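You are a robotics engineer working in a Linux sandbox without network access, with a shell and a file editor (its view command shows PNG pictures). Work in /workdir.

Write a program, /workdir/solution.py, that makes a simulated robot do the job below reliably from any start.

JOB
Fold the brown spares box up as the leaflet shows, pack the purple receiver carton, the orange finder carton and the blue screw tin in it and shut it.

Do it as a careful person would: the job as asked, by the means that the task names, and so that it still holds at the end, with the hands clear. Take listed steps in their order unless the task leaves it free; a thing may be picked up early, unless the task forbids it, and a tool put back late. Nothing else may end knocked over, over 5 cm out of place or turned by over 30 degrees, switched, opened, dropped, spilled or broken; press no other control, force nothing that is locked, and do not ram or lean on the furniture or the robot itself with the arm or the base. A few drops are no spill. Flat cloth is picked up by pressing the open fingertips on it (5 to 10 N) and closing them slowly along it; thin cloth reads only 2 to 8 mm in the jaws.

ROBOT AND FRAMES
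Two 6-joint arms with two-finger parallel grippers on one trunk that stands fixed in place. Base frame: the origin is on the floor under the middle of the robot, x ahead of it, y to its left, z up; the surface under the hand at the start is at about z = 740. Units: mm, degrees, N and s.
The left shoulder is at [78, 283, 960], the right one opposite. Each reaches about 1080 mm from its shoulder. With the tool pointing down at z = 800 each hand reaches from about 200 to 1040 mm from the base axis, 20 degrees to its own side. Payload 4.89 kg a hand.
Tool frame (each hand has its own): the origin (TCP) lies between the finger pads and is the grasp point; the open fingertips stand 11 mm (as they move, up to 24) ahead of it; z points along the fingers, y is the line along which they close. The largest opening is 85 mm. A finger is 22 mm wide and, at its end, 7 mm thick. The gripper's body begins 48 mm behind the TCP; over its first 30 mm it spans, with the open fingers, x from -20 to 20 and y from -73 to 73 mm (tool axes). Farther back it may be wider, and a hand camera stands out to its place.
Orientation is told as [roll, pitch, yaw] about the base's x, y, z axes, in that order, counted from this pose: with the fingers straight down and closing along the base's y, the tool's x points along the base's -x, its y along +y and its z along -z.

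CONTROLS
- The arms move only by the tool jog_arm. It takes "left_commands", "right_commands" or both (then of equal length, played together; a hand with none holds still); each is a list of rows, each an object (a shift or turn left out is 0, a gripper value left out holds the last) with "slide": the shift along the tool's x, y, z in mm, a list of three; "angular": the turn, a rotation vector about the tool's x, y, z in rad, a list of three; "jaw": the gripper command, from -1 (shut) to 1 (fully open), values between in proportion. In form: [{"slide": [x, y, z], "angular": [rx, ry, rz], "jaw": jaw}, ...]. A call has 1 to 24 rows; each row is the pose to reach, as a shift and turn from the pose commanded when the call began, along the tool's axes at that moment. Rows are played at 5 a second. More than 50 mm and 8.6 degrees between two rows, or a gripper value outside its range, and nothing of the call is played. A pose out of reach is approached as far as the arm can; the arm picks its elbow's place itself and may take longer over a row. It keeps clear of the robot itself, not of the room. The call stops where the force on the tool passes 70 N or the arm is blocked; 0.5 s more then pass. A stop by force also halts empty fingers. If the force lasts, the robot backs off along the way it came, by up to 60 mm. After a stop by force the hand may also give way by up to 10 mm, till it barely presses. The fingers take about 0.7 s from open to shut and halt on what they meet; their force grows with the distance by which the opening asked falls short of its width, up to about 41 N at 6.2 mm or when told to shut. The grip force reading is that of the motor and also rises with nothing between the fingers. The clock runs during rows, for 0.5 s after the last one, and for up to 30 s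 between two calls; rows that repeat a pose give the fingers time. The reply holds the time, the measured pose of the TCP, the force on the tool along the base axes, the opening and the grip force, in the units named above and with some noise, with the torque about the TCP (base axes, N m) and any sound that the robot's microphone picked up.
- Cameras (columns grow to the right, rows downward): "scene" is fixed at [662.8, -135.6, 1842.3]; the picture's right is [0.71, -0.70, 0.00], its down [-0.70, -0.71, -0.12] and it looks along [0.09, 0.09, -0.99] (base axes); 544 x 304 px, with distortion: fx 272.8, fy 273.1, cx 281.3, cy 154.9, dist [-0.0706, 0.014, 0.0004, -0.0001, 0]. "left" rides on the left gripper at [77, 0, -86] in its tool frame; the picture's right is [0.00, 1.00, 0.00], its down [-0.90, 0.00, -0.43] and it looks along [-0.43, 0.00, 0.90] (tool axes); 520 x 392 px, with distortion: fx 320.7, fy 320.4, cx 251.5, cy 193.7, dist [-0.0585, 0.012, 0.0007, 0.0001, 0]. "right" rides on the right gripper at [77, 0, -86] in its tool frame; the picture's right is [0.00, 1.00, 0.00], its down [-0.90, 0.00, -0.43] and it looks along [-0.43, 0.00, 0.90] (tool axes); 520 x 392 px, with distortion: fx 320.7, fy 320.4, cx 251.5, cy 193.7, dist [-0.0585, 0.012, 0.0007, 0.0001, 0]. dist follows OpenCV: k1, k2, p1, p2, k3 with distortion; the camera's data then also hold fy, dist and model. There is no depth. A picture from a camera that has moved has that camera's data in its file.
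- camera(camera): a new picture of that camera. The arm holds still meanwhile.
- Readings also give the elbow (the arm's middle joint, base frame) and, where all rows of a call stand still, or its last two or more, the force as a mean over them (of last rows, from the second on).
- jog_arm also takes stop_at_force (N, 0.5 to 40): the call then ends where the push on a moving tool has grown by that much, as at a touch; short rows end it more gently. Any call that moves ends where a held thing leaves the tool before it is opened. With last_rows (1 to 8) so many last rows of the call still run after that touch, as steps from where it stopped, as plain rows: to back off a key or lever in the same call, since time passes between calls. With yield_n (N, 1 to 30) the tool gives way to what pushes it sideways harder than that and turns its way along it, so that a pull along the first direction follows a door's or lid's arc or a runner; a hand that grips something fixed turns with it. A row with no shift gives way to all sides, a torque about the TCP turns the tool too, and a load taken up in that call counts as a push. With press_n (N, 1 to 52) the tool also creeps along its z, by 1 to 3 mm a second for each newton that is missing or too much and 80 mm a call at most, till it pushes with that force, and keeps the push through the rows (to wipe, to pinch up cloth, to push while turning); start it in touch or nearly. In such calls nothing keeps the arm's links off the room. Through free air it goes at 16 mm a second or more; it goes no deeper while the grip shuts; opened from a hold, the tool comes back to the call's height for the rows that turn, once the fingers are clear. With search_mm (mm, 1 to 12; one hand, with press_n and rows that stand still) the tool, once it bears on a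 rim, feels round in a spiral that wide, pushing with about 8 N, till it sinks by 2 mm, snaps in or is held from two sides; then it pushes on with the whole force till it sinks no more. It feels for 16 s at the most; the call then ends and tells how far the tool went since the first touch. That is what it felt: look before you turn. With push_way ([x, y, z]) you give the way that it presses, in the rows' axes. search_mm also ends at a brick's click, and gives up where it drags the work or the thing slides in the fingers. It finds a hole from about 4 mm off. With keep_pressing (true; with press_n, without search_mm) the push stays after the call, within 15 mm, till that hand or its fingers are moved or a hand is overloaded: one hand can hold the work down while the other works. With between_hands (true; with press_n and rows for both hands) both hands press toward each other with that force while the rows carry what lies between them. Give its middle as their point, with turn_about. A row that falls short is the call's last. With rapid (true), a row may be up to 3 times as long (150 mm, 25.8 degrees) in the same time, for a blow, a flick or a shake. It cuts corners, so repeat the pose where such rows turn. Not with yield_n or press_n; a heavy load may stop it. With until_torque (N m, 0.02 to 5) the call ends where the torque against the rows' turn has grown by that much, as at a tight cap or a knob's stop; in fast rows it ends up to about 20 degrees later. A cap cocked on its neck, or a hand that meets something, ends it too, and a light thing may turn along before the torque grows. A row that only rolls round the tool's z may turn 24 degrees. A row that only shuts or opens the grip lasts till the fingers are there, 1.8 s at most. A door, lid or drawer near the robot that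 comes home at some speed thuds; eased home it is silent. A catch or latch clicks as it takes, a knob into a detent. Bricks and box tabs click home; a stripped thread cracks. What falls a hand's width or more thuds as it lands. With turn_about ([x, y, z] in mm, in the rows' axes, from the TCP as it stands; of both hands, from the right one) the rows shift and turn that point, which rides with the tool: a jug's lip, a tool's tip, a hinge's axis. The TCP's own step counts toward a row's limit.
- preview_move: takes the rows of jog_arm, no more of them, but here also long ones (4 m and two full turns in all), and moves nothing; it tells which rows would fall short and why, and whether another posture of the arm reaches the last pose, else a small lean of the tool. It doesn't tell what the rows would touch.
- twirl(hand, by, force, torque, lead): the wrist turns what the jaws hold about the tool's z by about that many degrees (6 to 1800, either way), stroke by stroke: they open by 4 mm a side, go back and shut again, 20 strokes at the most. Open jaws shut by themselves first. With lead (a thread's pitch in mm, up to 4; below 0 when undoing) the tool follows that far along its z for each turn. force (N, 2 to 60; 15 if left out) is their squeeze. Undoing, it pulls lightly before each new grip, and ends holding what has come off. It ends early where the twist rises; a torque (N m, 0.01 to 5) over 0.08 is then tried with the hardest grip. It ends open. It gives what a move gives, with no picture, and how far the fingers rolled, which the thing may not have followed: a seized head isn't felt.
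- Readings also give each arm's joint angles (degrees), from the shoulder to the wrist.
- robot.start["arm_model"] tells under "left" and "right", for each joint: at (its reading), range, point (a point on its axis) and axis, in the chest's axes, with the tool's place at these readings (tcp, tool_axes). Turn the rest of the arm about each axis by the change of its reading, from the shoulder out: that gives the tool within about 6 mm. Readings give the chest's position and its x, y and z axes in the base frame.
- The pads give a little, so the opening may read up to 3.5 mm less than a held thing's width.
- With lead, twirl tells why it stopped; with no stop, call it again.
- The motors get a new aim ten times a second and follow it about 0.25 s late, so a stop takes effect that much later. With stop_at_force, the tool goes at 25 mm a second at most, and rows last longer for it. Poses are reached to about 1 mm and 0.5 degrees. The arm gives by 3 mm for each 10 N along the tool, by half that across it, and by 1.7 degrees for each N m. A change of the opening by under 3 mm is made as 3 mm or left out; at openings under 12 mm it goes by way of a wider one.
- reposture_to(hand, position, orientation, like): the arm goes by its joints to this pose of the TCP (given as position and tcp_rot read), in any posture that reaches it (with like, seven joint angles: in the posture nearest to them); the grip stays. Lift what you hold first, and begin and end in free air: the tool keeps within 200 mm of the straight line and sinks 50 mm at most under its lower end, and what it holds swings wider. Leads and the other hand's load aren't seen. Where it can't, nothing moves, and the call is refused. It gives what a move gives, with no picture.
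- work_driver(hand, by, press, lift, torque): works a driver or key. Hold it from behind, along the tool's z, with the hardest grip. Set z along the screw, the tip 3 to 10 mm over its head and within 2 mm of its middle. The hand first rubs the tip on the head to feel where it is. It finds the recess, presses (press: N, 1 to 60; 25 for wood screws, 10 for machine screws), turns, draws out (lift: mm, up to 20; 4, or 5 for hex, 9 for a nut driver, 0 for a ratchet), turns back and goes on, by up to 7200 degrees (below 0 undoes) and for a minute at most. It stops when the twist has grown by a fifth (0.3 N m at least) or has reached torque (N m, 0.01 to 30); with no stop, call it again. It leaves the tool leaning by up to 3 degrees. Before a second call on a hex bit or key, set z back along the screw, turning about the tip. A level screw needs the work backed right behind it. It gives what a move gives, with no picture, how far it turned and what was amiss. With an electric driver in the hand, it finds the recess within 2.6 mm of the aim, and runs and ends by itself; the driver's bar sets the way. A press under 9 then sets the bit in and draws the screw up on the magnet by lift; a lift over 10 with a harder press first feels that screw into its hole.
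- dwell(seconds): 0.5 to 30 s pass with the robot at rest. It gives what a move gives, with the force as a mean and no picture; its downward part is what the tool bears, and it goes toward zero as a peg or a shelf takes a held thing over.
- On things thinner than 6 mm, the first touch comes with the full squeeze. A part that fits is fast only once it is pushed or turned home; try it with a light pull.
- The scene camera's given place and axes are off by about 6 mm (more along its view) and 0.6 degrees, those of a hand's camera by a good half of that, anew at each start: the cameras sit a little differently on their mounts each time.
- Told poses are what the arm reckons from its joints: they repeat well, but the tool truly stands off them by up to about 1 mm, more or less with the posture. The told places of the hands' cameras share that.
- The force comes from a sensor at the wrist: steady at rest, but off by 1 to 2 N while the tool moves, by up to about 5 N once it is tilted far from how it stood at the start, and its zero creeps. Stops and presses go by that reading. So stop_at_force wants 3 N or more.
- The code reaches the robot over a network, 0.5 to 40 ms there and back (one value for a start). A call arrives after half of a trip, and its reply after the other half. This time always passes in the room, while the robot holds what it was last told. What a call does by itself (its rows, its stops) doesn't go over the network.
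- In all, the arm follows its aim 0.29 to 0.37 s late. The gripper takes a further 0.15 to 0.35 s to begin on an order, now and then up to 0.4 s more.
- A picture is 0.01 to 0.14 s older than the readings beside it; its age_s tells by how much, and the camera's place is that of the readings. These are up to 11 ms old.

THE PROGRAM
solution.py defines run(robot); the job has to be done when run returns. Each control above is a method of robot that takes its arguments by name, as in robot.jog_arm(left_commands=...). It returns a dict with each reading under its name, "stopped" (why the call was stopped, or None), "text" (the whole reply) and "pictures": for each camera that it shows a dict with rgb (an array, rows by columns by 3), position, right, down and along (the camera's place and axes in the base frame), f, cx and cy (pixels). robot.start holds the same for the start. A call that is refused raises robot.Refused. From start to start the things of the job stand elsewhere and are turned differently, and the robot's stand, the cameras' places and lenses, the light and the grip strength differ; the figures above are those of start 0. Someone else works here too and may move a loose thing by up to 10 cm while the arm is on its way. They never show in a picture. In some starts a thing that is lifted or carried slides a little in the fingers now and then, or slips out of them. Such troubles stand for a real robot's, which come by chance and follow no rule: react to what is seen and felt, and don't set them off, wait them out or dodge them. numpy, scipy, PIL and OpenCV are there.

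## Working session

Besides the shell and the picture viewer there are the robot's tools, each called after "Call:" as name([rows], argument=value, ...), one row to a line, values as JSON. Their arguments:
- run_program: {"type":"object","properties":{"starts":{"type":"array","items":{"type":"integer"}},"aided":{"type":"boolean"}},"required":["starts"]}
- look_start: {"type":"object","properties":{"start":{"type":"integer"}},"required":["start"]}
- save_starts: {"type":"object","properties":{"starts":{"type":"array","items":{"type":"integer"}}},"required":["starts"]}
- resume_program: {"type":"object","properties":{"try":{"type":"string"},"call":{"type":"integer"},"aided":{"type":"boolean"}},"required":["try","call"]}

Start 0 reads:
time: 0.0
left_position: [617.2, 357.5, 990.2]
left_tcp_rot: [0.0, 0.0, 0.0]
left_wrist_force: [0.0, 0.0, 0.0]
left_wrist_torque: [0.0, 0.0, 0.0]
left_opening: 85.1
left_grasp_force: 0.1
left_joint angles: [-7.5, 10.9, 0.0, 100.9, 111.8, 90.0, -7.5]
left_elbow: [141.1, 423.2, 1376.9]
right_position: [615.5, -220.9, 1069.8]
right_tcp_rot: [0.0, 0.0, -0.1]
right_wrist_force: [0.0, 0.0, 0.0]
right_wrist_torque: [0.0, 0.0, 0.0]
right_opening: 85.1
right_grasp_force: 0.0
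right_joint angles: [6.6, 12.0, 0.0, 87.4, 99.3, 90.0, 6.7]
right_elbow: [147.1, -403.1, 1376.0]
chest position: [-0.1, -0.1, 960.1]
chest axes: [[1.0, -0.0004, 0.0], [0.0004, 1.0, 0.0], [0.0, 0.0, 1.0]]
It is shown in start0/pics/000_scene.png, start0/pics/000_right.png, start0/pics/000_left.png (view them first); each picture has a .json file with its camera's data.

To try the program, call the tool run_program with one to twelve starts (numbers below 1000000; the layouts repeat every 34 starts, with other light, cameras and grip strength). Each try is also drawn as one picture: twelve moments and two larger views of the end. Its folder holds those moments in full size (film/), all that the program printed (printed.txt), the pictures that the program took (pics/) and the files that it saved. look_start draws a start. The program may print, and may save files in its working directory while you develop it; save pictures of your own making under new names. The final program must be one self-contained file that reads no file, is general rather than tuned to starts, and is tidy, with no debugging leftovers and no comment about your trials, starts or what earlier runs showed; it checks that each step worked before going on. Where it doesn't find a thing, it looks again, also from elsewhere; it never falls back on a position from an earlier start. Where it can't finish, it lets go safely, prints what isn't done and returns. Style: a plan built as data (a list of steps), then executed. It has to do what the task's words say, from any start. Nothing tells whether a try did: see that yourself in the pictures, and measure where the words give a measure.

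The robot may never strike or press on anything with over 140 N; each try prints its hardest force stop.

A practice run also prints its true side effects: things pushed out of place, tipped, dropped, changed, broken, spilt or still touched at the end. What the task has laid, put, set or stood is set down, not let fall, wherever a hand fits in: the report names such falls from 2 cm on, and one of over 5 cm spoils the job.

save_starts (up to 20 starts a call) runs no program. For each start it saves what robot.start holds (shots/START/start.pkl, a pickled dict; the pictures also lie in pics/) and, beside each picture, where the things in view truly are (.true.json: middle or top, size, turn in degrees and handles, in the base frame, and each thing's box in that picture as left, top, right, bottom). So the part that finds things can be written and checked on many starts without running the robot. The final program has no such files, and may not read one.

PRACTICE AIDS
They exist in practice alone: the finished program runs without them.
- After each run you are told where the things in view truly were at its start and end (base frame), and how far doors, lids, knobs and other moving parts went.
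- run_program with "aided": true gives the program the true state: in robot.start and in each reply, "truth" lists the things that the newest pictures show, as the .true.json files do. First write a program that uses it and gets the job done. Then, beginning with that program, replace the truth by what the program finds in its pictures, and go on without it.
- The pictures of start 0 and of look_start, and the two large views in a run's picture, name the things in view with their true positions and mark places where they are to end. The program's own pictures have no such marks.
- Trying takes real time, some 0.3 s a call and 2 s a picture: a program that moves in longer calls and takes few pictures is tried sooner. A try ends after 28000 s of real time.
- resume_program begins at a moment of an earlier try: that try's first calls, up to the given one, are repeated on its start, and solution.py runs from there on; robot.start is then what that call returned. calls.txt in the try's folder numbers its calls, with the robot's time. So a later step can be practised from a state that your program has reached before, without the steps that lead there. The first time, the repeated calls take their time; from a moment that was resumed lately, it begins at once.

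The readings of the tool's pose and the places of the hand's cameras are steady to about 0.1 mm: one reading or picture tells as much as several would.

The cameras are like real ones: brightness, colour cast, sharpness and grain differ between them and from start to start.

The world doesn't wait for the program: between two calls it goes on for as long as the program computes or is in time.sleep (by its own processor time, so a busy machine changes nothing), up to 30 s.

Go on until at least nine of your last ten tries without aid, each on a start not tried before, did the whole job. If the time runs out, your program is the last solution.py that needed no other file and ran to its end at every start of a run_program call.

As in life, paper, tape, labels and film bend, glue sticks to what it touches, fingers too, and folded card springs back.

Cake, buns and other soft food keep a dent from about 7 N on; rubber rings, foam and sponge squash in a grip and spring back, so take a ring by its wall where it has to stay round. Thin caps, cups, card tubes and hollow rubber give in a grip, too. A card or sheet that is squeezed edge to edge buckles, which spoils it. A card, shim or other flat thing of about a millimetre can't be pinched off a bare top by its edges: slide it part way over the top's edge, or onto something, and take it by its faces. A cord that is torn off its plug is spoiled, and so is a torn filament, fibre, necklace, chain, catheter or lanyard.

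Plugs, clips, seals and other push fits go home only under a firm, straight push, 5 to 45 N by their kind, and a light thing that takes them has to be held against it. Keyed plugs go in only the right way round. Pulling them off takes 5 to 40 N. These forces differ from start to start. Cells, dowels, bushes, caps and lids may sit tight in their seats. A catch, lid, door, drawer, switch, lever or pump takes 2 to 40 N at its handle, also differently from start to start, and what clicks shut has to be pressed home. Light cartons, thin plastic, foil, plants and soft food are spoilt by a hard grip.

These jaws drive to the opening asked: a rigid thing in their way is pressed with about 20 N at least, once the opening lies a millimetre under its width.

```bash
cd /workdir; ls -laR . | head -50; cat start0/pics/*.json; nproc; free -g
```

```text
.:
total 16
drwxr-xr-x  4 agent agent 4096 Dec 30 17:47 .
drwxr-xr-x 22 root  root  4096 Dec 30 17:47 ..
drwxr-xr-x  2 agent agent 4096 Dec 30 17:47 pics
drwxr-xr-x  3 agent agent 4096 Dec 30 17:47 start0

./pics:
total 8
drwxr-xr-x 2 agent agent 4096 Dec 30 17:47 .
drwxr-xr-x 4 agent agent 4096 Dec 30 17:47 ..

./start0:
total 12
drwxr-xr-x 3 agent agent 4096 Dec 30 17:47 .
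drwxr-xr-x 4 agent agent 4096 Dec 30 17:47 ..
drwxr-xr-x 2 agent agent 4096 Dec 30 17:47 pics

./start0/pics:
total 812
drwxr-xr-x 2 agent agent   4096 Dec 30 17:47 .
drwxr-xr-x 3 agent agent   4096 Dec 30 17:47 ..
-rw-r--r-- 1 agent agent    269 Jan  1  1970 000_left.json
-rw-r--r-- 1 agent agent 279852 Jan  1  1970 000_left.png
-rw-r--r-- 1 agent agent    271 Jan  1  1970 000_right.json
-rw-r--r-- 1 agent agent 261890 Jan  1  1970 000_right.png
-rw-r--r-- 1 agent agent    275 Jan  1  1970 000_scene.json
-rw-r--r-- 1 agent agent 265179 Jan  1  1970 000_scene.png
{"position": [541.1, 356.8, 1076.6], "right": [0.0008, 1.0, -0.0], "down": [0.9028, -0.0007, 0.4302], "along": [0.4302, -0.0003, -0.9028], "f": 320.7, "cx": 251.5, "cy": 193.7, "fy": 320.4, "dist": [-0.0585, 0.012, 0.0007, 0.0001, 0], "model": "radial", "age_s": 0.033}{"position": [539.6, -220.3, 1155.3], "right": [0.0019, 1.0, 0.0012], "down": [0.9032, -0.0022, 0.4292], "along": [0.4292, 0.0002, -0.9032], "f": 320.7, "cx": 251.5, "cy": 193.7, "fy": 320.4, "dist": [-0.0585, 0.012, 0.0007, 0.0001, 0], "model": "radial", "age_s": 0.021}{"position": [662.8, -135.6, 1842.3], "right": [0.7113, -0.7029, 0.0], "down": [-0.6977, -0.7061, -0.1211], "along": [0.0851, 0.0861, -0.9926], "f": 272.8, "cx": 281.3, "cy": 154.9, "fy": 273.1, "dist": [-0.0706, 0.014, 0.0004, -0.0001, 0], "model": "radial", "age_s": 0.038}2
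               total        used        free      shared  buff/cache   available
Mem:               3           0           3           0           0           3
Swap:              0           0           0
```

View /workdir/start0/pics/000_scene.png

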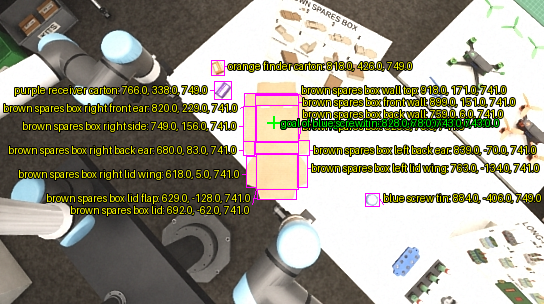

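View /workdir/start0/pics/000_right.png

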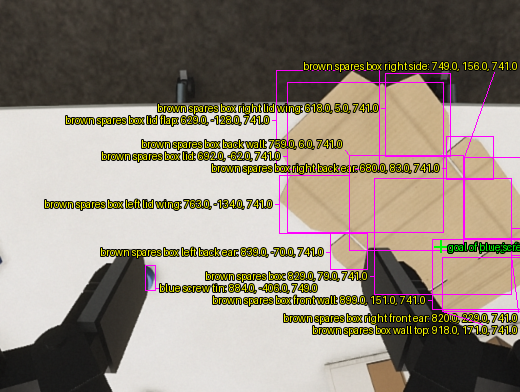

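View /workdir/start0/pics/000_left.png

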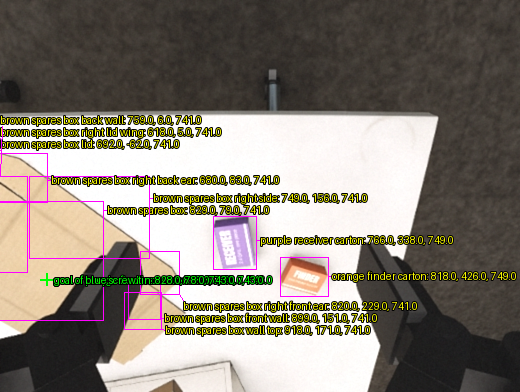

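Call:
save_starts(starts=[0,1,2,3,4,5,6,7,8,9,10,11,12,13,14,15,16,17,18,19])

```text
shots/0: start.pkl, pics/000_scene.true.json, pics/000_right.true.json, pics/000_left.true.json
shots/1: start.pkl, pics/000_scene.true.json, pics/000_right.true.json, pics/000_left.true.json
shots/2: start.pkl, pics/000_scene.true.json, pics/000_right.true.json, pics/000_left.true.json
shots/3: start.pkl, pics/000_scene.true.json, pics/000_right.true.json, pics/000_left.true.json
shots/4: start.pkl, pics/000_scene.true.json, pics/000_right.true.json, pics/000_left.true.json
shots/5: start.pkl, pics/000_scene.true.json, pics/000_right.true.json, pics/000_left.true.json
shots/6: start.pkl, pics/000_scene.true.json, pics/000_right.true.json, pics/000_left.true.json
shots/7: start.pkl, pics/000_scene.true.json, pics/000_right.true.json, pics/000_left.true.json
shots/8: start.pkl, pics/000_scene.true.json, pics/000_right.true.json, pics/000_left.true.json
shots/9: start.pkl, pics/000_scene.true.json, pics/000_right.true.json, pics/000_left.true.json
shots/10: start.pkl, pics/000_scene.true.json, pics/000_right.true.json, pics/000_left.true.json
shots/11: start.pkl, pics/000_scene.true.json, pics/000_right.true.json, pics/000_left.true.json
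shots/12: start.pkl, pics/000_scene.true.json, pics/000_right.true.json, pics/000_left.true.json
shots/13: start.pkl, pics/000_scene.true.json, pics/000_right.true.json, pics/000_left.true.json
shots/14: start.pkl, pics/000_scene.true.json, pics/000_right.true.json, pics/000_left.true.json
shots/15: start.pkl, pics/000_scene.true.json, pics/000_right.true.json, pics/000_left.true.json
shots/16: start.pkl, pics/000_scene.true.json, pics/000_right.true.json, pics/000_left.true.json
shots/17: start.pkl, pics/000_scene.true.json, pics/000_right.true.json, pics/000_left.true.json
shots/18: start.pkl, pics/000_scene.true.json, pics/000_right.true.json, pics/000_left.true.json
shots/19: start.pkl, pics/000_scene.true.json, pics/000_right.true.json, pics/000_left.true.json
```

```bash
cd /workdir; ls -R shots | head -30; cat shots/0/pics/*scene*.true.json
```

```text
shots:
0
1
10
11
12
13
14
15
16
17
18
19
2
3
4
5
6
7
8
9

shots/0:
pics
start.pkl

shots/0/pics:
000_left.json
000_left.png
000_left.true.json
{"time_s": 0.0, "things": [{"name": "brown spares box", "centre": [829.0, 79.0, 741.0], "size": [173.0, 153.0, 3.0], "yaw": 136.0, "tilt": 0, "foot_top_z": [740.0, 743.0], "box": [255, 105, 298, 142]}, {"name": "purple receiver carton", "centre": [766.0, 338.0, 749.0], "size": [62.0, 42.0, 18.0], "yaw": -171.0, "tilt": 0, "foot_top_z": [740.0, 758.0], "box": [214, 81, 231, 99]}, {"name": "brown spares box inside", "top": [828.0, 78.0, 743.0], "size": [146.0, 116.0], "yaw": 136.0}, {"name": "orange finder carton", "centre": [818.0, 426.0, 749.0], "size": [50.0, 36.0, 19.0], "yaw": 70.0, "tilt": 0, "foot_top_z": [740.0, 759.0], "box": [211, 60, 224, 75]}, {"name": "blue screw tin", "centre": [884.0, -406.0, 749.0], "size": [48.0, 48.0, 18.0], "yaw": -162.0, "tilt": 0, "foot_top_z":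 [740.0, 758.0], "box": [365, 193, 379, 206]}, {"name": "brown spares box lid flap", "centre": [629.0, -128.0, 741.0], "handles": [[621.0, -137.0, 741.0]], "moves": "turns", "axis": [-0.72, 0.69, 0.0], "pivot": [643.0, -114.0, 741.0], "now": 0.0, "shut_open": [90.0, 0.0], "box": [257, 189, 296, 199]}, {"name": "brown spares box right front ear", "centre": [820.0, 229.0, 741.0], "handles": [[839.0, 243.0, 741.0]], "moves": "turns", "axis": [0.72, -0.69, 0.0], "pivot": [799.0, 209.0, 741.0], "now": -0.0, "shut_open": [90.0, 0.0], "box": [244, 93, 255, 106]}, {"name": "brown spares box right side", "centre": [749.0, 156.0, 741.0], "moves": "turns", "axis": [0.69, 0.72, 0.0], "pivot": [766.0, 139.0, 741.0], "now": 0.0, "shut_open": [90.0, 0.0], "box": [243, 106, 256, 141]}, {"name": "brown spares box left lid wing", "centre": [763.0, -134.0, 741.0], "handles": [[765.0, -152.0, 741.0]], "moves": "turns", "axis": [-0.69, -0.72, 0.0], "pivot": [751.0, -119.0, 741.0], "now": 0.0, "shut_open": [90.0, 0.0], "box": [297, 155, 307, 187]}, {"name": "brown spares box lid", "centre": [692.0, -62.0, 741.0], "moves": "turns", "axis": [-0.72, 0.69, 0.0], "pivot": [742.0, -11.0, 741.0], "now": 0.0, "shut_open": [90.0, 0.0], "box": [256, 153, 298, 189]}, {"name": "brown spares box right back ear", "centre": [680.0, 83.0, 741.0], "handles": [[668.0, 66.0, 741.0]], "moves": "turns", "axis": [-0.72, 0.69, 0.0], "pivot": [698.0, 103.0, 741.0], "now": 0.0, "shut_open": [90.0, 0.0], "box": [243, 141, 254, 155]}, {"name": "brown spares box right lid wing", "centre": [618.0, 5.0, 741.0], "handles": [[601.0, 7.0, 741.0]], "moves": "turns", "axis": [0.69, 0.72, 0.0], "pivot": [633.0, -6.0, 741.0], "now": 0.0, "shut_open": [90.0, 0.0], "box": [246, 156, 256, 187]}, {"name": "brown spares box back wall",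 "centre": [759.0, 6.0, 741.0], "moves": "turns", "axis": [-0.72, 0.69, 0.0], "pivot": [776.0, 24.0, 741.0], "now": -0.0, "shut_open": [90.0, 0.0], "box": [255, 141, 298, 154]}, {"name": "brown spares box left back ear", "centre": [839.0, -70.0, 741.0], "handles": [[817.0, -78.0, 741.0]], "moves": "turns", "axis": [-0.72, 0.69, 0.0], "pivot": [858.0, -51.0, 741.0], "now": 0.0, "shut_open": [90.0, 0.0], "box": [298, 140, 309, 155]}, {"name": "brown spares box front wall", "centre": [899.0, 151.0, 741.0], "moves": "turns", "axis": [0.72, -0.69, 0.0], "pivot": [882.0, 134.0, 741.0], "now": -0.0, "shut_open": [90.0, 0.0], "box": [255, 94, 298, 105]}, {"name": "brown spares box wall top", "centre": [918.0, 171.0, 741.0], "moves": "turns", "axis": [0.72, -0.69, 0.0], "pivot": [915.0, 169.0, 741.0], "now": -0.0, "shut_open": [90.0, 0.0], "box": [256, 93, 297, 95]}]}
```

```bash
cd /workdir; cat > showtrue.py <<'E'
import json,sys,glob
s=sys.argv[1]
seen={}
for f in sorted(glob.glob(f'shots/{s}/pics/*.true.json')):
    for t in json.load(open(f))['things']:
        seen.setdefault(t['name'],t)
for n,t in sorted(seen.items()):
    t=dict(t);t.pop('box',None);t.pop('name');print(n,t)
E
python3 showtrue.py 0
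python3 - <<'E'
import pickle,json
d=pickle.load(open('/workdir/shots/0/start.pkl','rb'))
for k,v in d.items():
    if k=='pictures':
        for c,p in v.items(): print(c,{a:(b if a!='rgb' else b.shape) for a,b in p.items()})
    else: print(k,v)
for s in range(20):
    T={t['name']:t for t in json.load(open(f'/workdir/shots/{s}/pics/000_scene.true.json'))['things']}
    print(s,[(n[:6],T[n].get('centre',T[n].get('top')),T[n]['size'],T[n]['yaw']) for n in T if 'size' in T[n]])
E
python3 - <<'E'
from PIL import Image
for c in ['scene','left','right']:
    im=Image.open(f'/workdir/shots/0/pics/000_{c}.png'); im.resize((im.width*3,im.height*3),Image.LANCZOS).save(f'/tmp/{c}.png')
E
```

```text
blue screw tin {'centre': [884.0, -406.0, 749.0], 'size': [48.0, 48.0, 18.0], 'yaw': -162.0, 'tilt': 0, 'foot_top_z': [740.0, 758.0]}
brown spares box {'centre': [829.0, 79.0, 741.0], 'size': [173.0, 153.0, 3.0], 'yaw': 136.0, 'tilt': 0, 'foot_top_z': [740.0, 743.0]}
brown spares box back wall {'centre': [759.0, 6.0, 741.0], 'moves': 'turns', 'axis': [-0.72, 0.69, 0.0], 'pivot': [776.0, 24.0, 741.0], 'now': -0.0, 'shut_open': [90.0, 0.0]}
brown spares box front wall {'centre': [899.0, 151.0, 741.0], 'moves': 'turns', 'axis': [0.72, -0.69, 0.0], 'pivot': [882.0, 134.0, 741.0], 'now': -0.0, 'shut_open': [90.0, 0.0]}
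brown spares box inside {'top': [828.0, 78.0, 743.0], 'size': [146.0, 116.0], 'yaw': 136.0}
brown spares box left back ear {'centre': [839.0, -70.0, 741.0], 'handles': [[817.0, -78.0, 741.0]], 'moves': 'turns', 'axis': [-0.72, 0.69, 0.0], 'pivot': [858.0, -51.0, 741.0], 'now': 0.0, 'shut_open': [90.0, 0.0]}
brown spares box left lid wing {'centre': [763.0, -134.0, 741.0], 'handles': [[765.0, -152.0, 741.0]], 'moves': 'turns', 'axis': [-0.69, -0.72, 0.0], 'pivot': [751.0, -119.0, 741.0], 'now': 0.0, 'shut_open': [90.0, 0.0]}
brown spares box lid {'centre': [692.0, -62.0, 741.0], 'moves': 'turns', 'axis': [-0.72, 0.69, 0.0], 'pivot': [742.0, -11.0, 741.0], 'now': 0.0, 'shut_open': [90.0, 0.0]}
brown spares box lid flap {'centre': [629.0, -128.0, 741.0], 'handles': [[621.0, -137.0, 741.0]], 'moves': 'turns', 'axis': [-0.72, 0.69, 0.0], 'pivot': [643.0, -114.0, 741.0], 'now': 0.0, 'shut_open': [90.0, 0.0]}
brown spares box right back ear {'centre': [680.0, 83.0, 741.0], 'handles': [[668.0, 66.0, 741.0]], 'moves': 'turns', 'axis': [-0.72, 0.69, 0.0], 'pivot': [698.0, 103.0, 741.0], 'now': 0.0, 'shut_open': [90.0, 0.0]}
brown spares box right front ear {'centre': [820.0, 229.0, 741.0], 'handles': [[839.0, 243.0, 741.0]], 'moves': 'turns', 'axis': [0.72, -0.69, 0.0], 'pivot': [799.0, 209.0, 741.0], 'now': -0.0, 'shut_open': [90.0, 0.0]}
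brown spares box right lid wing {'centre': [618.0, 5.0, 741.0], 'handles': [[601.0, 7.0, 741.0]], 'moves': 'turns', 'axis': [0.69, 0.72, 0.0], 'pivot': [633.0, -6.0, 741.0], 'now': 0.0, 'shut_open': [90.0, 0.0]}
brown spares box right side {'centre': [749.0, 156.0, 741.0], 'moves': 'turns', 'axis': [0.69, 0.72, 0.0], 'pivot': [766.0, 139.0, 741.0], 'now': 0.0, 'shut_open': [90.0, 0.0]}
brown spares box wall top {'centre': [918.0, 171.0, 741.0], 'moves': 'turns', 'axis': [0.72, -0.69, 0.0], 'pivot': [915.0, 169.0, 741.0], 'now': -0.0, 'shut_open': [90.0, 0.0]}
orange finder carton {'centre': [818.0, 426.0, 749.0], 'size': [50.0, 36.0, 19.0], 'yaw': 70.0, 'tilt': 0, 'foot_top_z': [740.0, 759.0]}
purple receiver carton {'centre': [766.0, 338.0, 749.0], 'size': [62.0, 42.0, 18.0], 'yaw': -171.0, 'tilt': 0, 'foot_top_z': [740.0, 758.0]}
stopped None
text time: 0.0
left_position: [617.2, 357.5, 990.2]
left_tcp_rot: [0.0, 0.0, 0.0]
left_wrist_force: [0.0, 0.0, 0.0]
left_wrist_torque: [0.0, 0.0, 0.0]
left_opening: 85.1
left_grasp_force: 0.1
left_joint angles: [-7.5, 10.9, 0.0, 100.9, 111.8, 90.0, -7.5]
left_elbow: [141.1, 423.2, 1376.9]
right_position: [615.5, -220.9, 1069.8]
right_tcp_rot: [0.0, 0.0, -0.1]
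right_wrist_force: [0.0, 0.0, 0.0]
right_wrist_torque: [0.0, 0.0, 0.0]
right_opening: 85.1
right_grasp_force: 0.0
right_joint angles: [6.6, 12.0, 0.0, 87.4, 99.3, 90.0, 6.7]
right_elbow: [147.1, -403.1, 1376.0]
chest position: [-0.1, -0.1, 960.1]
chest axes: [[1.0, -0.0004, 0.0], [0.0004, 1.0, 0.0], [0.0, 0.0, 1.0]]
time 0.0
left_position [617.2, 357.5, 990.2]
left_tcp_rot [0.0, 0.0, 0.0]
left_wrist_force [0.0, 0.0, 0.0]
left_wrist_torque [0.0, 0.0, 0.0]
left_opening 85.1
left_grasp_force 0.1
left_joint angles [-7.5, 10.9, 0.0, 100.9, 111.8, 90.0, -7.5]
left_elbow [141.1, 423.2, 1376.9]
right_position [615.5, -220.9, 1069.8]
right_tcp_rot [0.0, 0.0, -0.1]
right_wrist_force [0.0, 0.0, 0.0]
right_wrist_torque [0.0, 0.0, 0.0]
right_opening 85.1
right_grasp_force 0.0
right_joint angles [6.6, 12.0, 0.0, 87.4, 99.3, 90.0, 6.7]
right_elbow [147.1, -403.1, 1376.0]
chest position [-0.1, -0.1, 960.1]
chest axes [[1.0, -0.0004, 0.0], [0.0004, 1.0, 0.0], [0.0, 0.0, 1.0]]
scene {'position': array([ 662.8, -135.6, 1842.3]), 'right': array([ 0.7113, -0.7029,  0.    ]), 'down': array([-0.6977, -0.7061, -0.1211]), 'along': array([ 0.0851,  0.0861, -0.9926]), 'f': 272.8, 'cx': 281.3, 'cy': 154.9, 'fy': 273.1, 'dist': array([-0.0706,  0.014 ,  0.0004, -0.0001,  0.    ]), 'model': 'radial', 'age_s': 0.038, 'rgb': (304, 544, 3)}
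right {'position': array([ 539.6, -220.3, 1155.3]), 'right': array([0.0019, 1.    , 0.0012]), 'down': array([ 0.9032, -0.0022,  0.4292]), 'along': array([ 4.292e-01,  2.000e-04, -9.032e-01]), 'f': 320.7, 'cx': 251.5, 'cy': 193.7, 'fy': 320.4, 'dist': array([-0.0585,  0.012 ,  0.0007,  0.0001,  0.    ]), 'model': 'radial', 'age_s': 0.021, 'rgb': (392, 520, 3)}
left {'position': array([ 541.1,  356.8, 1076.6]), 'right': array([ 8.e-04,  1.e+00, -0.e+00]), 'down': array([ 9.028e-01, -7.000e-04,  4.302e-01]), 'along': array([ 4.302e-01, -3.000e-04, -9.028e-01]), 'f': 320.7, 'cx': 251.5, 'cy': 193.7, 'fy': 320.4, 'dist': array([-0.0585,  0.012 ,  0.0007,  0.0001,  0.    ]), 'model': 'radial', 'age_s': 0.033, 'rgb': (392, 520, 3)}
arm_model {'left': {'at': [-7.48, 10.87, 0.0, 100.88, 111.77, 89.97, -7.49], 'range': [[-170.0, 170.0], [-95.0, 112.0], [0.0, 0.0], [2.0, 164.0], [-66.0, 273.0], [-170.0, 170.0], [-175.0, 175.0]], 'point': [[60.0, 420.0, 0.0], [78.0, 283.2, 0.0], [78.0, 283.2, 0.0], [140.4, 423.5, 417.4], [501.4, 470.9, 272.1], [517.9, 345.0, 272.1], [617.1, 357.9, 172.2]], 'axis': [[0.0, 0.0, -1.0], [-0.1302, 0.9915, 0.0], [0.0, 0.0, 0.0], [-0.1302, 0.9915, 0.0], [0.1302, -0.9915, 0.0], [0.9915, 0.1302, 0.0005], [-0.0005, 0.0005, 1.0]], 'slides': [False, False, False, False, False, False, False], 'tcp': [617.2, 357.9, 30.1], 'tool_axes': [[-1.0, 0.0002, -0.0005], [0.0002, 1.0, -0.0005], [0.0005, -0.0005, -1.0]]}, 'right': {'at': [6.61, 11.99, 0.0, 87.37, 99.33, 89.98, 6.66], 'range': [[-170.0, 170.0], [-95.0, 112.0], [0.0, 0.0], [2.0, 164.0], [-66.0, 273.0], [-170.0, 170.0], [-175.0, 175.0]], 'point': [[60.0, -420.0, 0.0], [44.1, -282.9, 0.0], [44.1, -282.9, 0.0], [146.9, -402.9, 415.7], [531.1, -358.3, 351.9], [516.5, -232.2, 351.9], [615.8, -220.6, 251.9]], 'axis':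 [[0.0, 0.0, 1.0], [-0.1152, 0.9933, 0.0], [0.0, 0.0, 0.0], [-0.1152, 0.9933, 0.0], [0.1152, -0.9933, 0.0], [-0.9933, -0.1152, 0.0006], [-0.0006, 0.0003, -1.0]], 'slides': [False, False, False, False, False, False, False], 'tcp': [615.7, -220.6, 109.8], 'tool_axes': [[-1.0, 0.0009, 0.0006], [0.0009, 1.0, 0.0003], [-0.0006, 0.0003, -1.0]]}}
0 [('brown ', [829.0, 79.0, 741.0], [173.0, 153.0, 3.0], 136.0), ('purple', [766.0, 338.0, 749.0], [62.0, 42.0, 18.0], -171.0), ('brown ', [828.0, 78.0, 743.0], [146.0, 116.0], 136.0), ('orange', [818.0, 426.0, 749.0], [50.0, 36.0, 19.0], 70.0), ('blue s', [884.0, -406.0, 749.0], [48.0, 48.0, 18.0], -162.0)]
1 [('brown ', [782.0, 115.0, 741.0], [173.0, 153.0, 3.0], 171.0), ('purple', [712.0, 402.0, 749.0], [62.0, 42.0, 18.0], -167.0), ('brown ', [781.0, 113.0, 743.0], [146.0, 116.0], 171.0), ('orange', [806.0, 437.0, 749.0], [50.0, 36.0, 19.0], 35.0), ('blue s', [969.0, -304.0, 749.0], [48.0, 48.0, 18.0], 26.0)]
2 [('brown ', [595.0, -55.0, 741.0], [173.0, 153.0, 3.0], -85.0), ('purple', [444.0, 137.0, 749.0], [62.0, 42.0, 18.0], -90.0), ('brown ', [596.0, -54.0, 743.0], [146.0, 116.0], -85.0), ('orange', [291.0, -46.0, 749.0], [50.0, 36.0, 19.0], -174.0), ('blue s', [1015.0, -173.0, 749.0], [48.0, 48.0, 18.0], -20.0), ('leafle', [688.0, 346.0, 873.0], [420.0, 193.0, 265.0], -5.0)]
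3 [('brown ', [786.0, 7.0, 741.0], [173.0, 153.0, 3.0], -161.0), ('purple', [869.0, 251.0, 749.0], [62.0, 42.0, 18.0], 176.0), ('brown ', [786.0, 6.0, 743.0], [146.0, 116.0], -161.0), ('orange', [948.0, 268.0, 749.0], [50.0, 36.0, 19.0], -176.0), ('blue s', [888.0, -392.0, 749.0], [48.0, 48.0, 18.0], 103.0)]
4 [('brown ', [795.0, 51.0, 741.0], [173.0, 153.0, 3.0], 158.0), ('purple', [889.0, 270.0, 749.0], [62.0, 42.0, 18.0], -150.0), ('brown ', [794.0, 49.0, 743.0], [146.0, 116.0], 158.0), ('orange', [907.0, 373.0, 749.0], [50.0, 36.0, 19.0], -147.0), ('blue s', [761.0, -433.0, 749.0], [48.0, 48.0, 18.0], -88.0)]
5 [('brown ', [767.0, 51.0, 741.0], [173.0, 153.0, 3.0], 127.0), ('purple', [423.0, 151.0, 749.0], [62.0, 42.0, 18.0], 180.0), ('brown ', [765.0, 50.0, 743.0], [146.0, 116.0], 127.0), ('orange', [433.0, 35.0, 749.0], [50.0, 36.0, 19.0], -100.0), ('blue s', [994.0, -7.0, 749.0], [48.0, 48.0, 18.0], 140.0), ('leafle', [688.0, 402.0, 873.0], [420.0, 193.0, 265.0], -17.0)]
6 [('brown ', [716.0, 19.0, 741.0], [173.0, 153.0, 3.0], -77.0), ('purple', [394.0, 57.0, 749.0], [62.0, 42.0, 18.0], -81.0), ('brown ', [718.0, 20.0, 743.0], [146.0, 116.0], -77.0), ('orange', [261.0, 107.0, 749.0], [50.0, 36.0, 19.0], 140.0), ('blue s', [969.0, -75.0, 749.0], [48.0, 48.0, 18.0], 112.0), ('leafle', [675.0, 337.0, 873.0], [420.0, 193.0, 265.0], 2.0)]
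7 [('brown ', [814.0, 160.0, 741.0], [173.0, 153.0, 3.0], 161.0), ('purple', [788.0, 508.0, 749.0], [62.0, 42.0, 18.0], -167.0), ('brown ', [813.0, 159.0, 743.0], [146.0, 116.0], 161.0), ('orange', [740.0, 395.0, 749.0], [50.0, 36.0, 19.0], -104.0), ('blue s', [669.0, -276.0, 749.0], [48.0, 48.0, 18.0], 116.0)]
8 [('brown ', [829.0, 34.0, 741.0], [173.0, 153.0, 3.0], 6.0), ('purple', [1037.0, 354.0, 749.0], [62.0, 42.0, 18.0], -177.0), ('brown ', [829.0, 36.0, 743.0], [146.0, 116.0], 6.0), ('orange', [744.0, 450.0, 749.0], [50.0, 36.0, 19.0], -155.0), ('blue s', [780.0, -303.0, 749.0], [48.0, 48.0, 18.0], -125.0)]
9 [('brown ', [808.0, 69.0, 741.0], [173.0, 153.0, 3.0], -164.0), ('purple', [817.0, 420.0, 749.0], [62.0, 42.0, 18.0], 3.0), ('brown ', [809.0, 67.0, 743.0], [146.0, 116.0], -164.0), ('orange', [944.0, 259.0, 749.0], [50.0, 36.0, 19.0], 96.0), ('blue s', [804.0, -285.0, 749.0], [48.0, 48.0, 18.0], -73.0)]
10 [('brown ', [643.0, 32.0, 741.0], [173.0, 153.0, 3.0], -62.0), ('purple', [302.0, 101.0, 749.0], [62.0, 42.0, 18.0], -87.0), ('brown ', [645.0, 33.0, 743.0], [146.0, 116.0], -62.0), ('orange', [408.0, 173.0, 749.0], [50.0, 36.0, 19.0], -136.0), ('blue s', [948.0, -60.0, 749.0], [48.0, 48.0, 18.0], 169.0), ('leafle', [737.0, 407.0, 873.0], [420.0, 193.0, 265.0], -6.0)]
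11 [('brown ', [631.0, -30.0, 741.0], [173.0, 153.0, 3.0], -76.0), ('purple', [371.0, -120.0, 749.0], [62.0, 42.0, 18.0], 64.0), ('brown ', [633.0, -30.0, 743.0], [146.0, 116.0], -76.0), ('orange', [534.0, 141.0, 749.0], [50.0, 36.0, 19.0], -179.0), ('blue s', [1028.0, -142.0, 749.0], [48.0, 48.0, 18.0], 32.0), ('leafle', [680.0, 330.0, 873.0], [420.0, 193.0, 265.0], -4.0)]
12 [('brown ', [817.0, -22.0, 741.0], [173.0, 153.0, 3.0], 149.0), ('purple', [797.0, 373.0, 749.0], [62.0, 42.0, 18.0], 155.0), ('brown ', [816.0, -24.0, 743.0], [146.0, 116.0], 149.0), ('orange', [908.0, 232.0, 749.0], [50.0, 36.0, 19.0], -19.0), ('blue s', [885.0, -377.0, 749.0], [48.0, 48.0, 18.0], 93.0)]
13 [('brown ', [798.0, 60.0, 741.0], [173.0, 153.0, 3.0], 158.0), ('purple', [756.0, 360.0, 749.0], [62.0, 42.0, 18.0], 54.0), ('brown ', [797.0, 59.0, 743.0], [146.0, 116.0], 158.0), ('orange', [675.0, 239.0, 749.0], [50.0, 36.0, 19.0], -103.0), ('blue s', [850.0, -348.0, 749.0], [48.0, 48.0, 18.0], -138.0)]
14 [('brown ', [750.0, 70.0, 741.0], [173.0, 153.0, 3.0], 92.0), ('purple', [391.0, 210.0, 749.0], [62.0, 42.0, 18.0], 88.0), ('brown ', [748.0, 70.0, 743.0], [146.0, 116.0], 92.0), ('orange', [299.0, 95.0, 749.0], [50.0, 36.0, 19.0], 149.0), ('blue s', [998.0, 15.0, 749.0], [48.0, 48.0, 18.0], -169.0), ('leafle', [704.0, 379.0, 873.0], [420.0, 193.0, 265.0], 13.0)]
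15 [('brown ', [825.0, 254.0, 741.0], [173.0, 153.0, 3.0], -167.0), ('purple', [774.0, 500.0, 749.0], [62.0, 42.0, 18.0], -65.0), ('brown ', [825.0, 253.0, 743.0], [146.0, 116.0], -167.0), ('orange', [1021.0, 427.0, 749.0], [50.0, 36.0, 19.0], -177.0), ('blue s', [774.0, -284.0, 749.0], [48.0, 48.0, 18.0], 174.0)]
16 [('brown ', [816.0, 126.0, 741.0], [173.0, 153.0, 3.0], 177.0), ('purple', [744.0, 405.0, 749.0], [62.0, 42.0, 18.0], 159.0), ('brown ', [816.0, 124.0, 743.0], [146.0, 116.0], 177.0), ('orange', [1020.0, 417.0, 749.0], [50.0, 36.0, 19.0], -71.0), ('blue s', [804.0, -245.0, 749.0], [48.0, 48.0, 18.0], -143.0)]
17 [('brown ', [567.0, -7.0, 741.0], [173.0, 153.0, 3.0], -96.0), ('purple', [360.0, -171.0, 749.0], [62.0, 42.0, 18.0], -146.0), ('brown ', [569.0, -8.0, 743.0], [146.0, 116.0], -96.0), ('orange', [396.0, 151.0, 749.0], [50.0, 36.0, 19.0], 80.0), ('blue s', [962.0, -152.0, 749.0], [48.0, 48.0, 18.0], -30.0), ('leafle', [770.0, 295.0, 873.0], [420.0, 193.0, 265.0], -13.0)]
18 [('brown ', [785.0, 82.0, 741.0], [173.0, 153.0, 3.0], 179.0), ('purple', [797.0, 373.0, 749.0], [62.0, 42.0, 18.0], -127.0), ('brown ', [785.0, 80.0, 743.0], [146.0, 116.0], 179.0), ('orange', [700.0, 332.0, 749.0], [50.0, 36.0, 19.0], -130.0), ('blue s', [704.0, -360.0, 749.0], [48.0, 48.0, 18.0], -104.0)]
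19 [('brown ', [778.0, 56.0, 741.0], [173.0, 153.0, 3.0], 178.0), ('purple', [867.0, 408.0, 749.0], [62.0, 42.0, 18.0], 27.0), ('brown ', [778.0, 54.0, 743.0], [146.0, 116.0], 178.0), ('orange', [685.0, 304.0, 749.0], [50.0, 36.0, 19.0], 140.0), ('blue s', [878.0, -311.0, 749.0], [48.0, 48.0, 18.0], 46.0)]
```

View /tmp/scene.png

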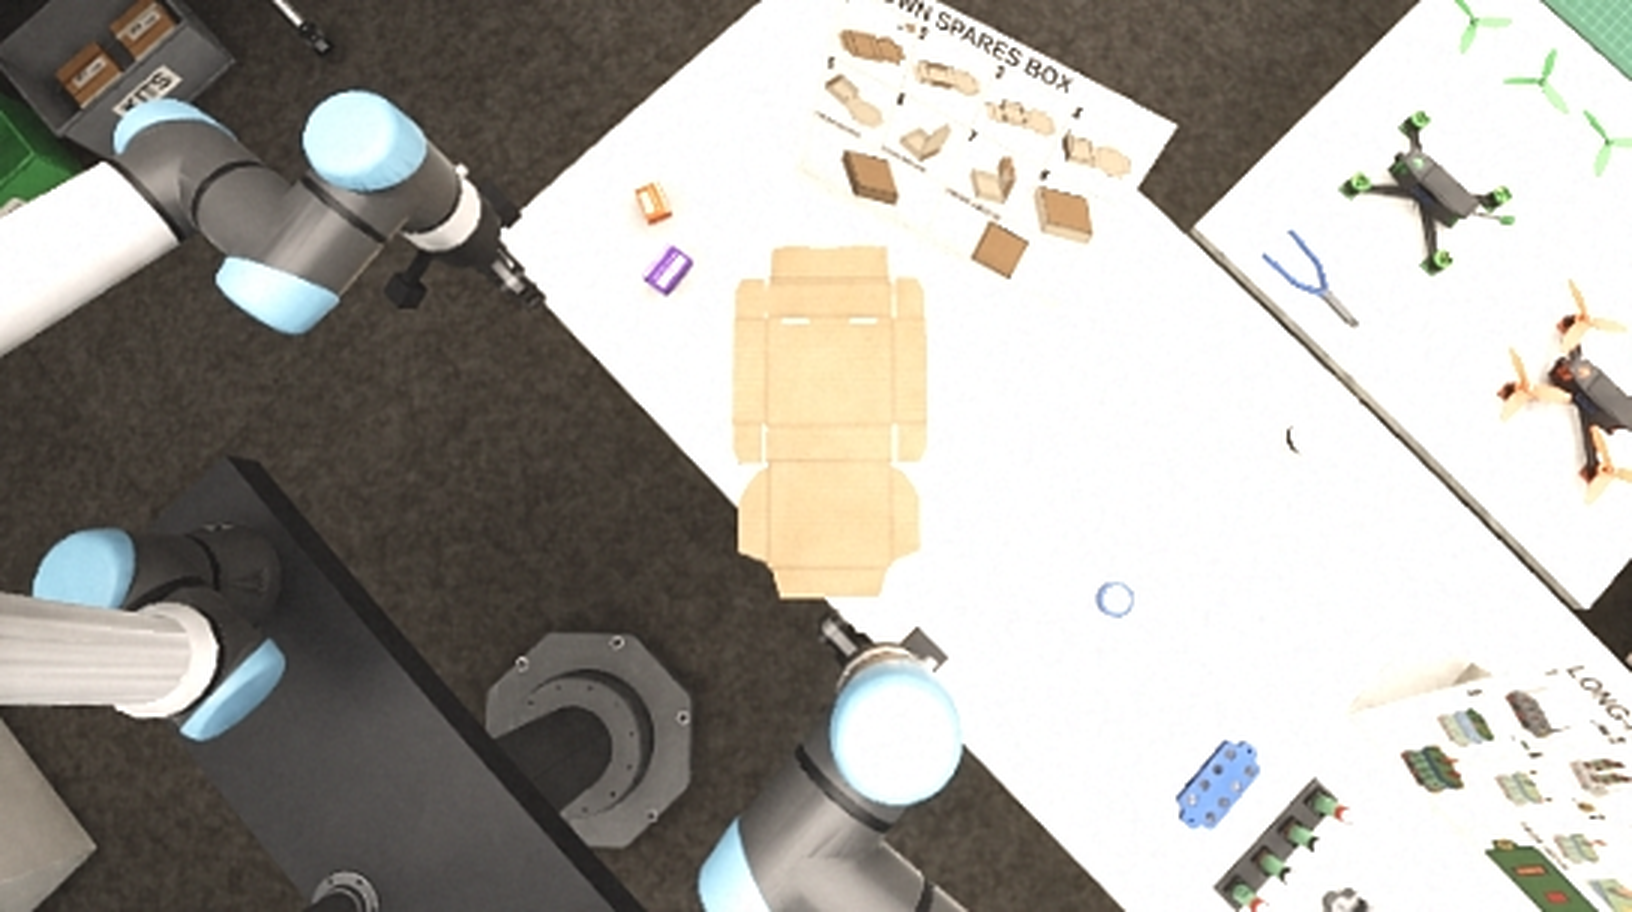

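Call:
save_starts(starts=[20,21,22,23,24,25,26,27,28,29,30,31,32,33])

```text
shots/20: start.pkl, pics/000_scene.true.json, pics/000_right.true.json, pics/000_left.true.json
shots/21: start.pkl, pics/000_scene.true.json, pics/000_right.true.json, pics/000_left.true.json
shots/22: start.pkl, pics/000_scene.true.json, pics/000_right.true.json, pics/000_left.true.json
shots/23: start.pkl, pics/000_scene.true.json, pics/000_right.true.json, pics/000_left.true.json
shots/24: start.pkl, pics/000_scene.true.json, pics/000_right.true.json, pics/000_left.true.json
shots/25: start.pkl, pics/000_scene.true.json, pics/000_right.true.json, pics/000_left.true.json
shots/26: start.pkl, pics/000_scene.true.json, pics/000_right.true.json, pics/000_left.true.json
shots/27: start.pkl, pics/000_scene.true.json, pics/000_right.true.json, pics/000_left.true.json
shots/28: start.pkl, pics/000_scene.true.json, pics/000_right.true.json, pics/000_left.true.json
shots/29: start.pkl, pics/000_scene.true.json, pics/000_right.true.json, pics/000_left.true.json
shots/30: start.pkl, pics/000_scene.true.json, pics/000_right.true.json, pics/000_left.true.json
shots/31: start.pkl, pics/000_scene.true.json, pics/000_right.true.json, pics/000_left.true.json
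shots/32: start.pkl, pics/000_scene.true.json, pics/000_right.true.json, pics/000_left.true.json
shots/33: start.pkl, pics/000_scene.true.json, pics/000_right.true.json, pics/000_left.true.json
```

```bash
cd /workdir; python3 - <<'E'
from PIL import Image, ImageDraw
for k in range(3):
    W=Image.new('RGB',(544*3,304*4))
    for i in range(12):
        s=k*12+i
        if s>33: break
        im=Image.open(f'shots/{s}/pics/000_scene.png').convert('RGB'); ImageDraw.Draw(im).text((5,5),str(s),fill=(255,255,0))
        W.paste(im,((i%3)*544,(i//3)*304))
    W.save(f'/tmp/all{k}.png')
E
python3 - <<'E'
import pickle,json
for s in range(34):
    T={t['name']:t for t in json.load(open(f'/workdir/shots/{s}/pics/000_scene.true.json'))['things']}
    print(s,[(n[:6],[int(v) for v in T[n]['centre'][:2]],T[n]['yaw']) for n in T if 'size' in T[n] and 'centre' in T[n]])
E
```

```text
0 [('brown ', [829, 79], 136.0), ('purple', [766, 338], -171.0), ('orange', [818, 426], 70.0), ('blue s', [884, -406], -162.0)]
1 [('brown ', [782, 115], 171.0), ('purple', [712, 402], -167.0), ('orange', [806, 437], 35.0), ('blue s', [969, -304], 26.0)]
2 [('brown ', [595, -55], -85.0), ('purple', [444, 137], -90.0), ('orange', [291, -46], -174.0), ('blue s', [1015, -173], -20.0), ('leafle', [688, 346], -5.0)]
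3 [('brown ', [786, 7], -161.0), ('purple', [869, 251], 176.0), ('orange', [948, 268], -176.0), ('blue s', [888, -392], 103.0)]
4 [('brown ', [795, 51], 158.0), ('purple', [889, 270], -150.0), ('orange', [907, 373], -147.0), ('blue s', [761, -433], -88.0)]
5 [('brown ', [767, 51], 127.0), ('purple', [423, 151], 180.0), ('orange', [433, 35], -100.0), ('blue s', [994, -7], 140.0), ('leafle', [688, 402], -17.0)]
6 [('brown ', [716, 19], -77.0), ('purple', [394, 57], -81.0), ('orange', [261, 107], 140.0), ('blue s', [969, -75], 112.0), ('leafle', [675, 337], 2.0)]
7 [('brown ', [814, 160], 161.0), ('purple', [788, 508], -167.0), ('orange', [740, 395], -104.0), ('blue s', [669, -276], 116.0)]
8 [('brown ', [829, 34], 6.0), ('purple', [1037, 354], -177.0), ('orange', [744, 450], -155.0), ('blue s', [780, -303], -125.0)]
9 [('brown ', [808, 69], -164.0), ('purple', [817, 420], 3.0), ('orange', [944, 259], 96.0), ('blue s', [804, -285], -73.0)]
10 [('brown ', [643, 32], -62.0), ('purple', [302, 101], -87.0), ('orange', [408, 173], -136.0), ('blue s', [948, -60], 169.0), ('leafle', [737, 407], -6.0)]
11 [('brown ', [631, -30], -76.0), ('purple', [371, -120], 64.0), ('orange', [534, 141], -179.0), ('blue s', [1028, -142], 32.0), ('leafle', [680, 330], -4.0)]
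12 [('brown ', [817, -22], 149.0), ('purple', [797, 373], 155.0), ('orange', [908, 232], -19.0), ('blue s', [885, -377], 93.0)]
13 [('brown ', [798, 60], 158.0), ('purple', [756, 360], 54.0), ('orange', [675, 239], -103.0), ('blue s', [850, -348], -138.0)]
14 [('brown ', [750, 70], 92.0), ('purple', [391, 210], 88.0), ('orange', [299, 95], 149.0), ('blue s', [998, 15], -169.0), ('leafle', [704, 379], 13.0)]
15 [('brown ', [825, 254], -167.0), ('purple', [774, 500], -65.0), ('orange', [1021, 427], -177.0), ('blue s', [774, -284], 174.0)]
16 [('brown ', [816, 126], 177.0), ('purple', [744, 405], 159.0), ('orange', [1020, 417], -71.0), ('blue s', [804, -245], -143.0)]
17 [('brown ', [567, -7], -96.0), ('purple', [360, -171], -146.0), ('orange', [396, 151], 80.0), ('blue s', [962, -152], -30.0), ('leafle', [770, 295], -13.0)]
18 [('brown ', [785, 82], 179.0), ('purple', [797, 373], -127.0), ('orange', [700, 332], -130.0), ('blue s', [704, -360], -104.0)]
19 [('brown ', [778, 56], 178.0), ('purple', [867, 408], 27.0), ('orange', [685, 304], 140.0), ('blue s', [878, -311], 46.0)]
20 [('brown ', [756, 31], 22.0), ('purple', [781, 460], 31.0), ('orange', [843, 315], 64.0), ('blue s', [922, -281], -152.0)]
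21 [('brown ', [584, 44], -111.0), ('purple', [349, 50], -108.0), ('orange', [349, 232], -46.0), ('blue s', [982, -77], 150.0), ('leafle', [611, 355], -3.0)]
22 [('brown ', [769, 36], -161.0), ('purple', [686, 339], 94.0), ('orange', [767, 327], -120.0), ('blue s', [829, -393], -33.0)]
23 [('brown ', [782, -72], 177.0), ('purple', [744, 363], 78.0), ('orange', [888, 357], 124.0), ('blue s', [683, -418], 156.0)]
24 [('brown ', [786, -93], 8.0), ('purple', [746, 313], -12.0), ('orange', [882, 268], 16.0), ('blue s', [763, -359], 132.0)]
25 [('brown ', [829, 86], 177.0), ('purple', [820, 429], -148.0), ('orange', [816, 324], -8.0), ('blue s', [661, -170], 179.0)]
26 [('brown ', [799, 124], 175.0), ('purple', [683, 383], -83.0), ('orange', [651, 295], -86.0), ('blue s', [862, -360], -7.0)]
27 [('brown ', [794, 98], -165.0), ('purple', [751, 519], 169.0), ('orange', [828, 352], 40.0), ('blue s', [707, -159], -93.0)]
28 [('brown ', [620, -1], -83.0), ('purple', [435, 187], -128.0), ('orange', [449, -153], 100.0), ('blue s', [981, -128], 171.0), ('leafle', [775, 274], 2.0)]
29 [('brown ', [633, -54], -124.0), ('purple', [419, 75], -147.0), ('orange', [469, -193], -105.0), ('blue s', [1020, -167], -179.0), ('leafle', [608, 278], 5.0)]
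30 [('brown ', [736, 30], 117.0), ('purple', [341, 132], -87.0), ('orange', [286, -68], -114.0), ('blue s', [951, 54], 67.0), ('leafle', [717, 348], 17.0)]
31 [('brown ', [825, -47], 172.0), ('purple', [771, 343], 15.0), ('orange', [936, 183], -130.0), ('blue s', [779, -397], -46.0)]
32 [('brown ', [784, 19], 8.0), ('purple', [745, 382], 167.0), ('orange', [650, 400], -115.0), ('blue s', [775, -238], -103.0)]
33 [('brown ', [622, -78], -120.0), ('purple', [367, 28], 129.0), ('orange', [278, 25], -62.0), ('blue s', [960, -123], -119.0), ('leafle', [779, 315], 4.0)]
```

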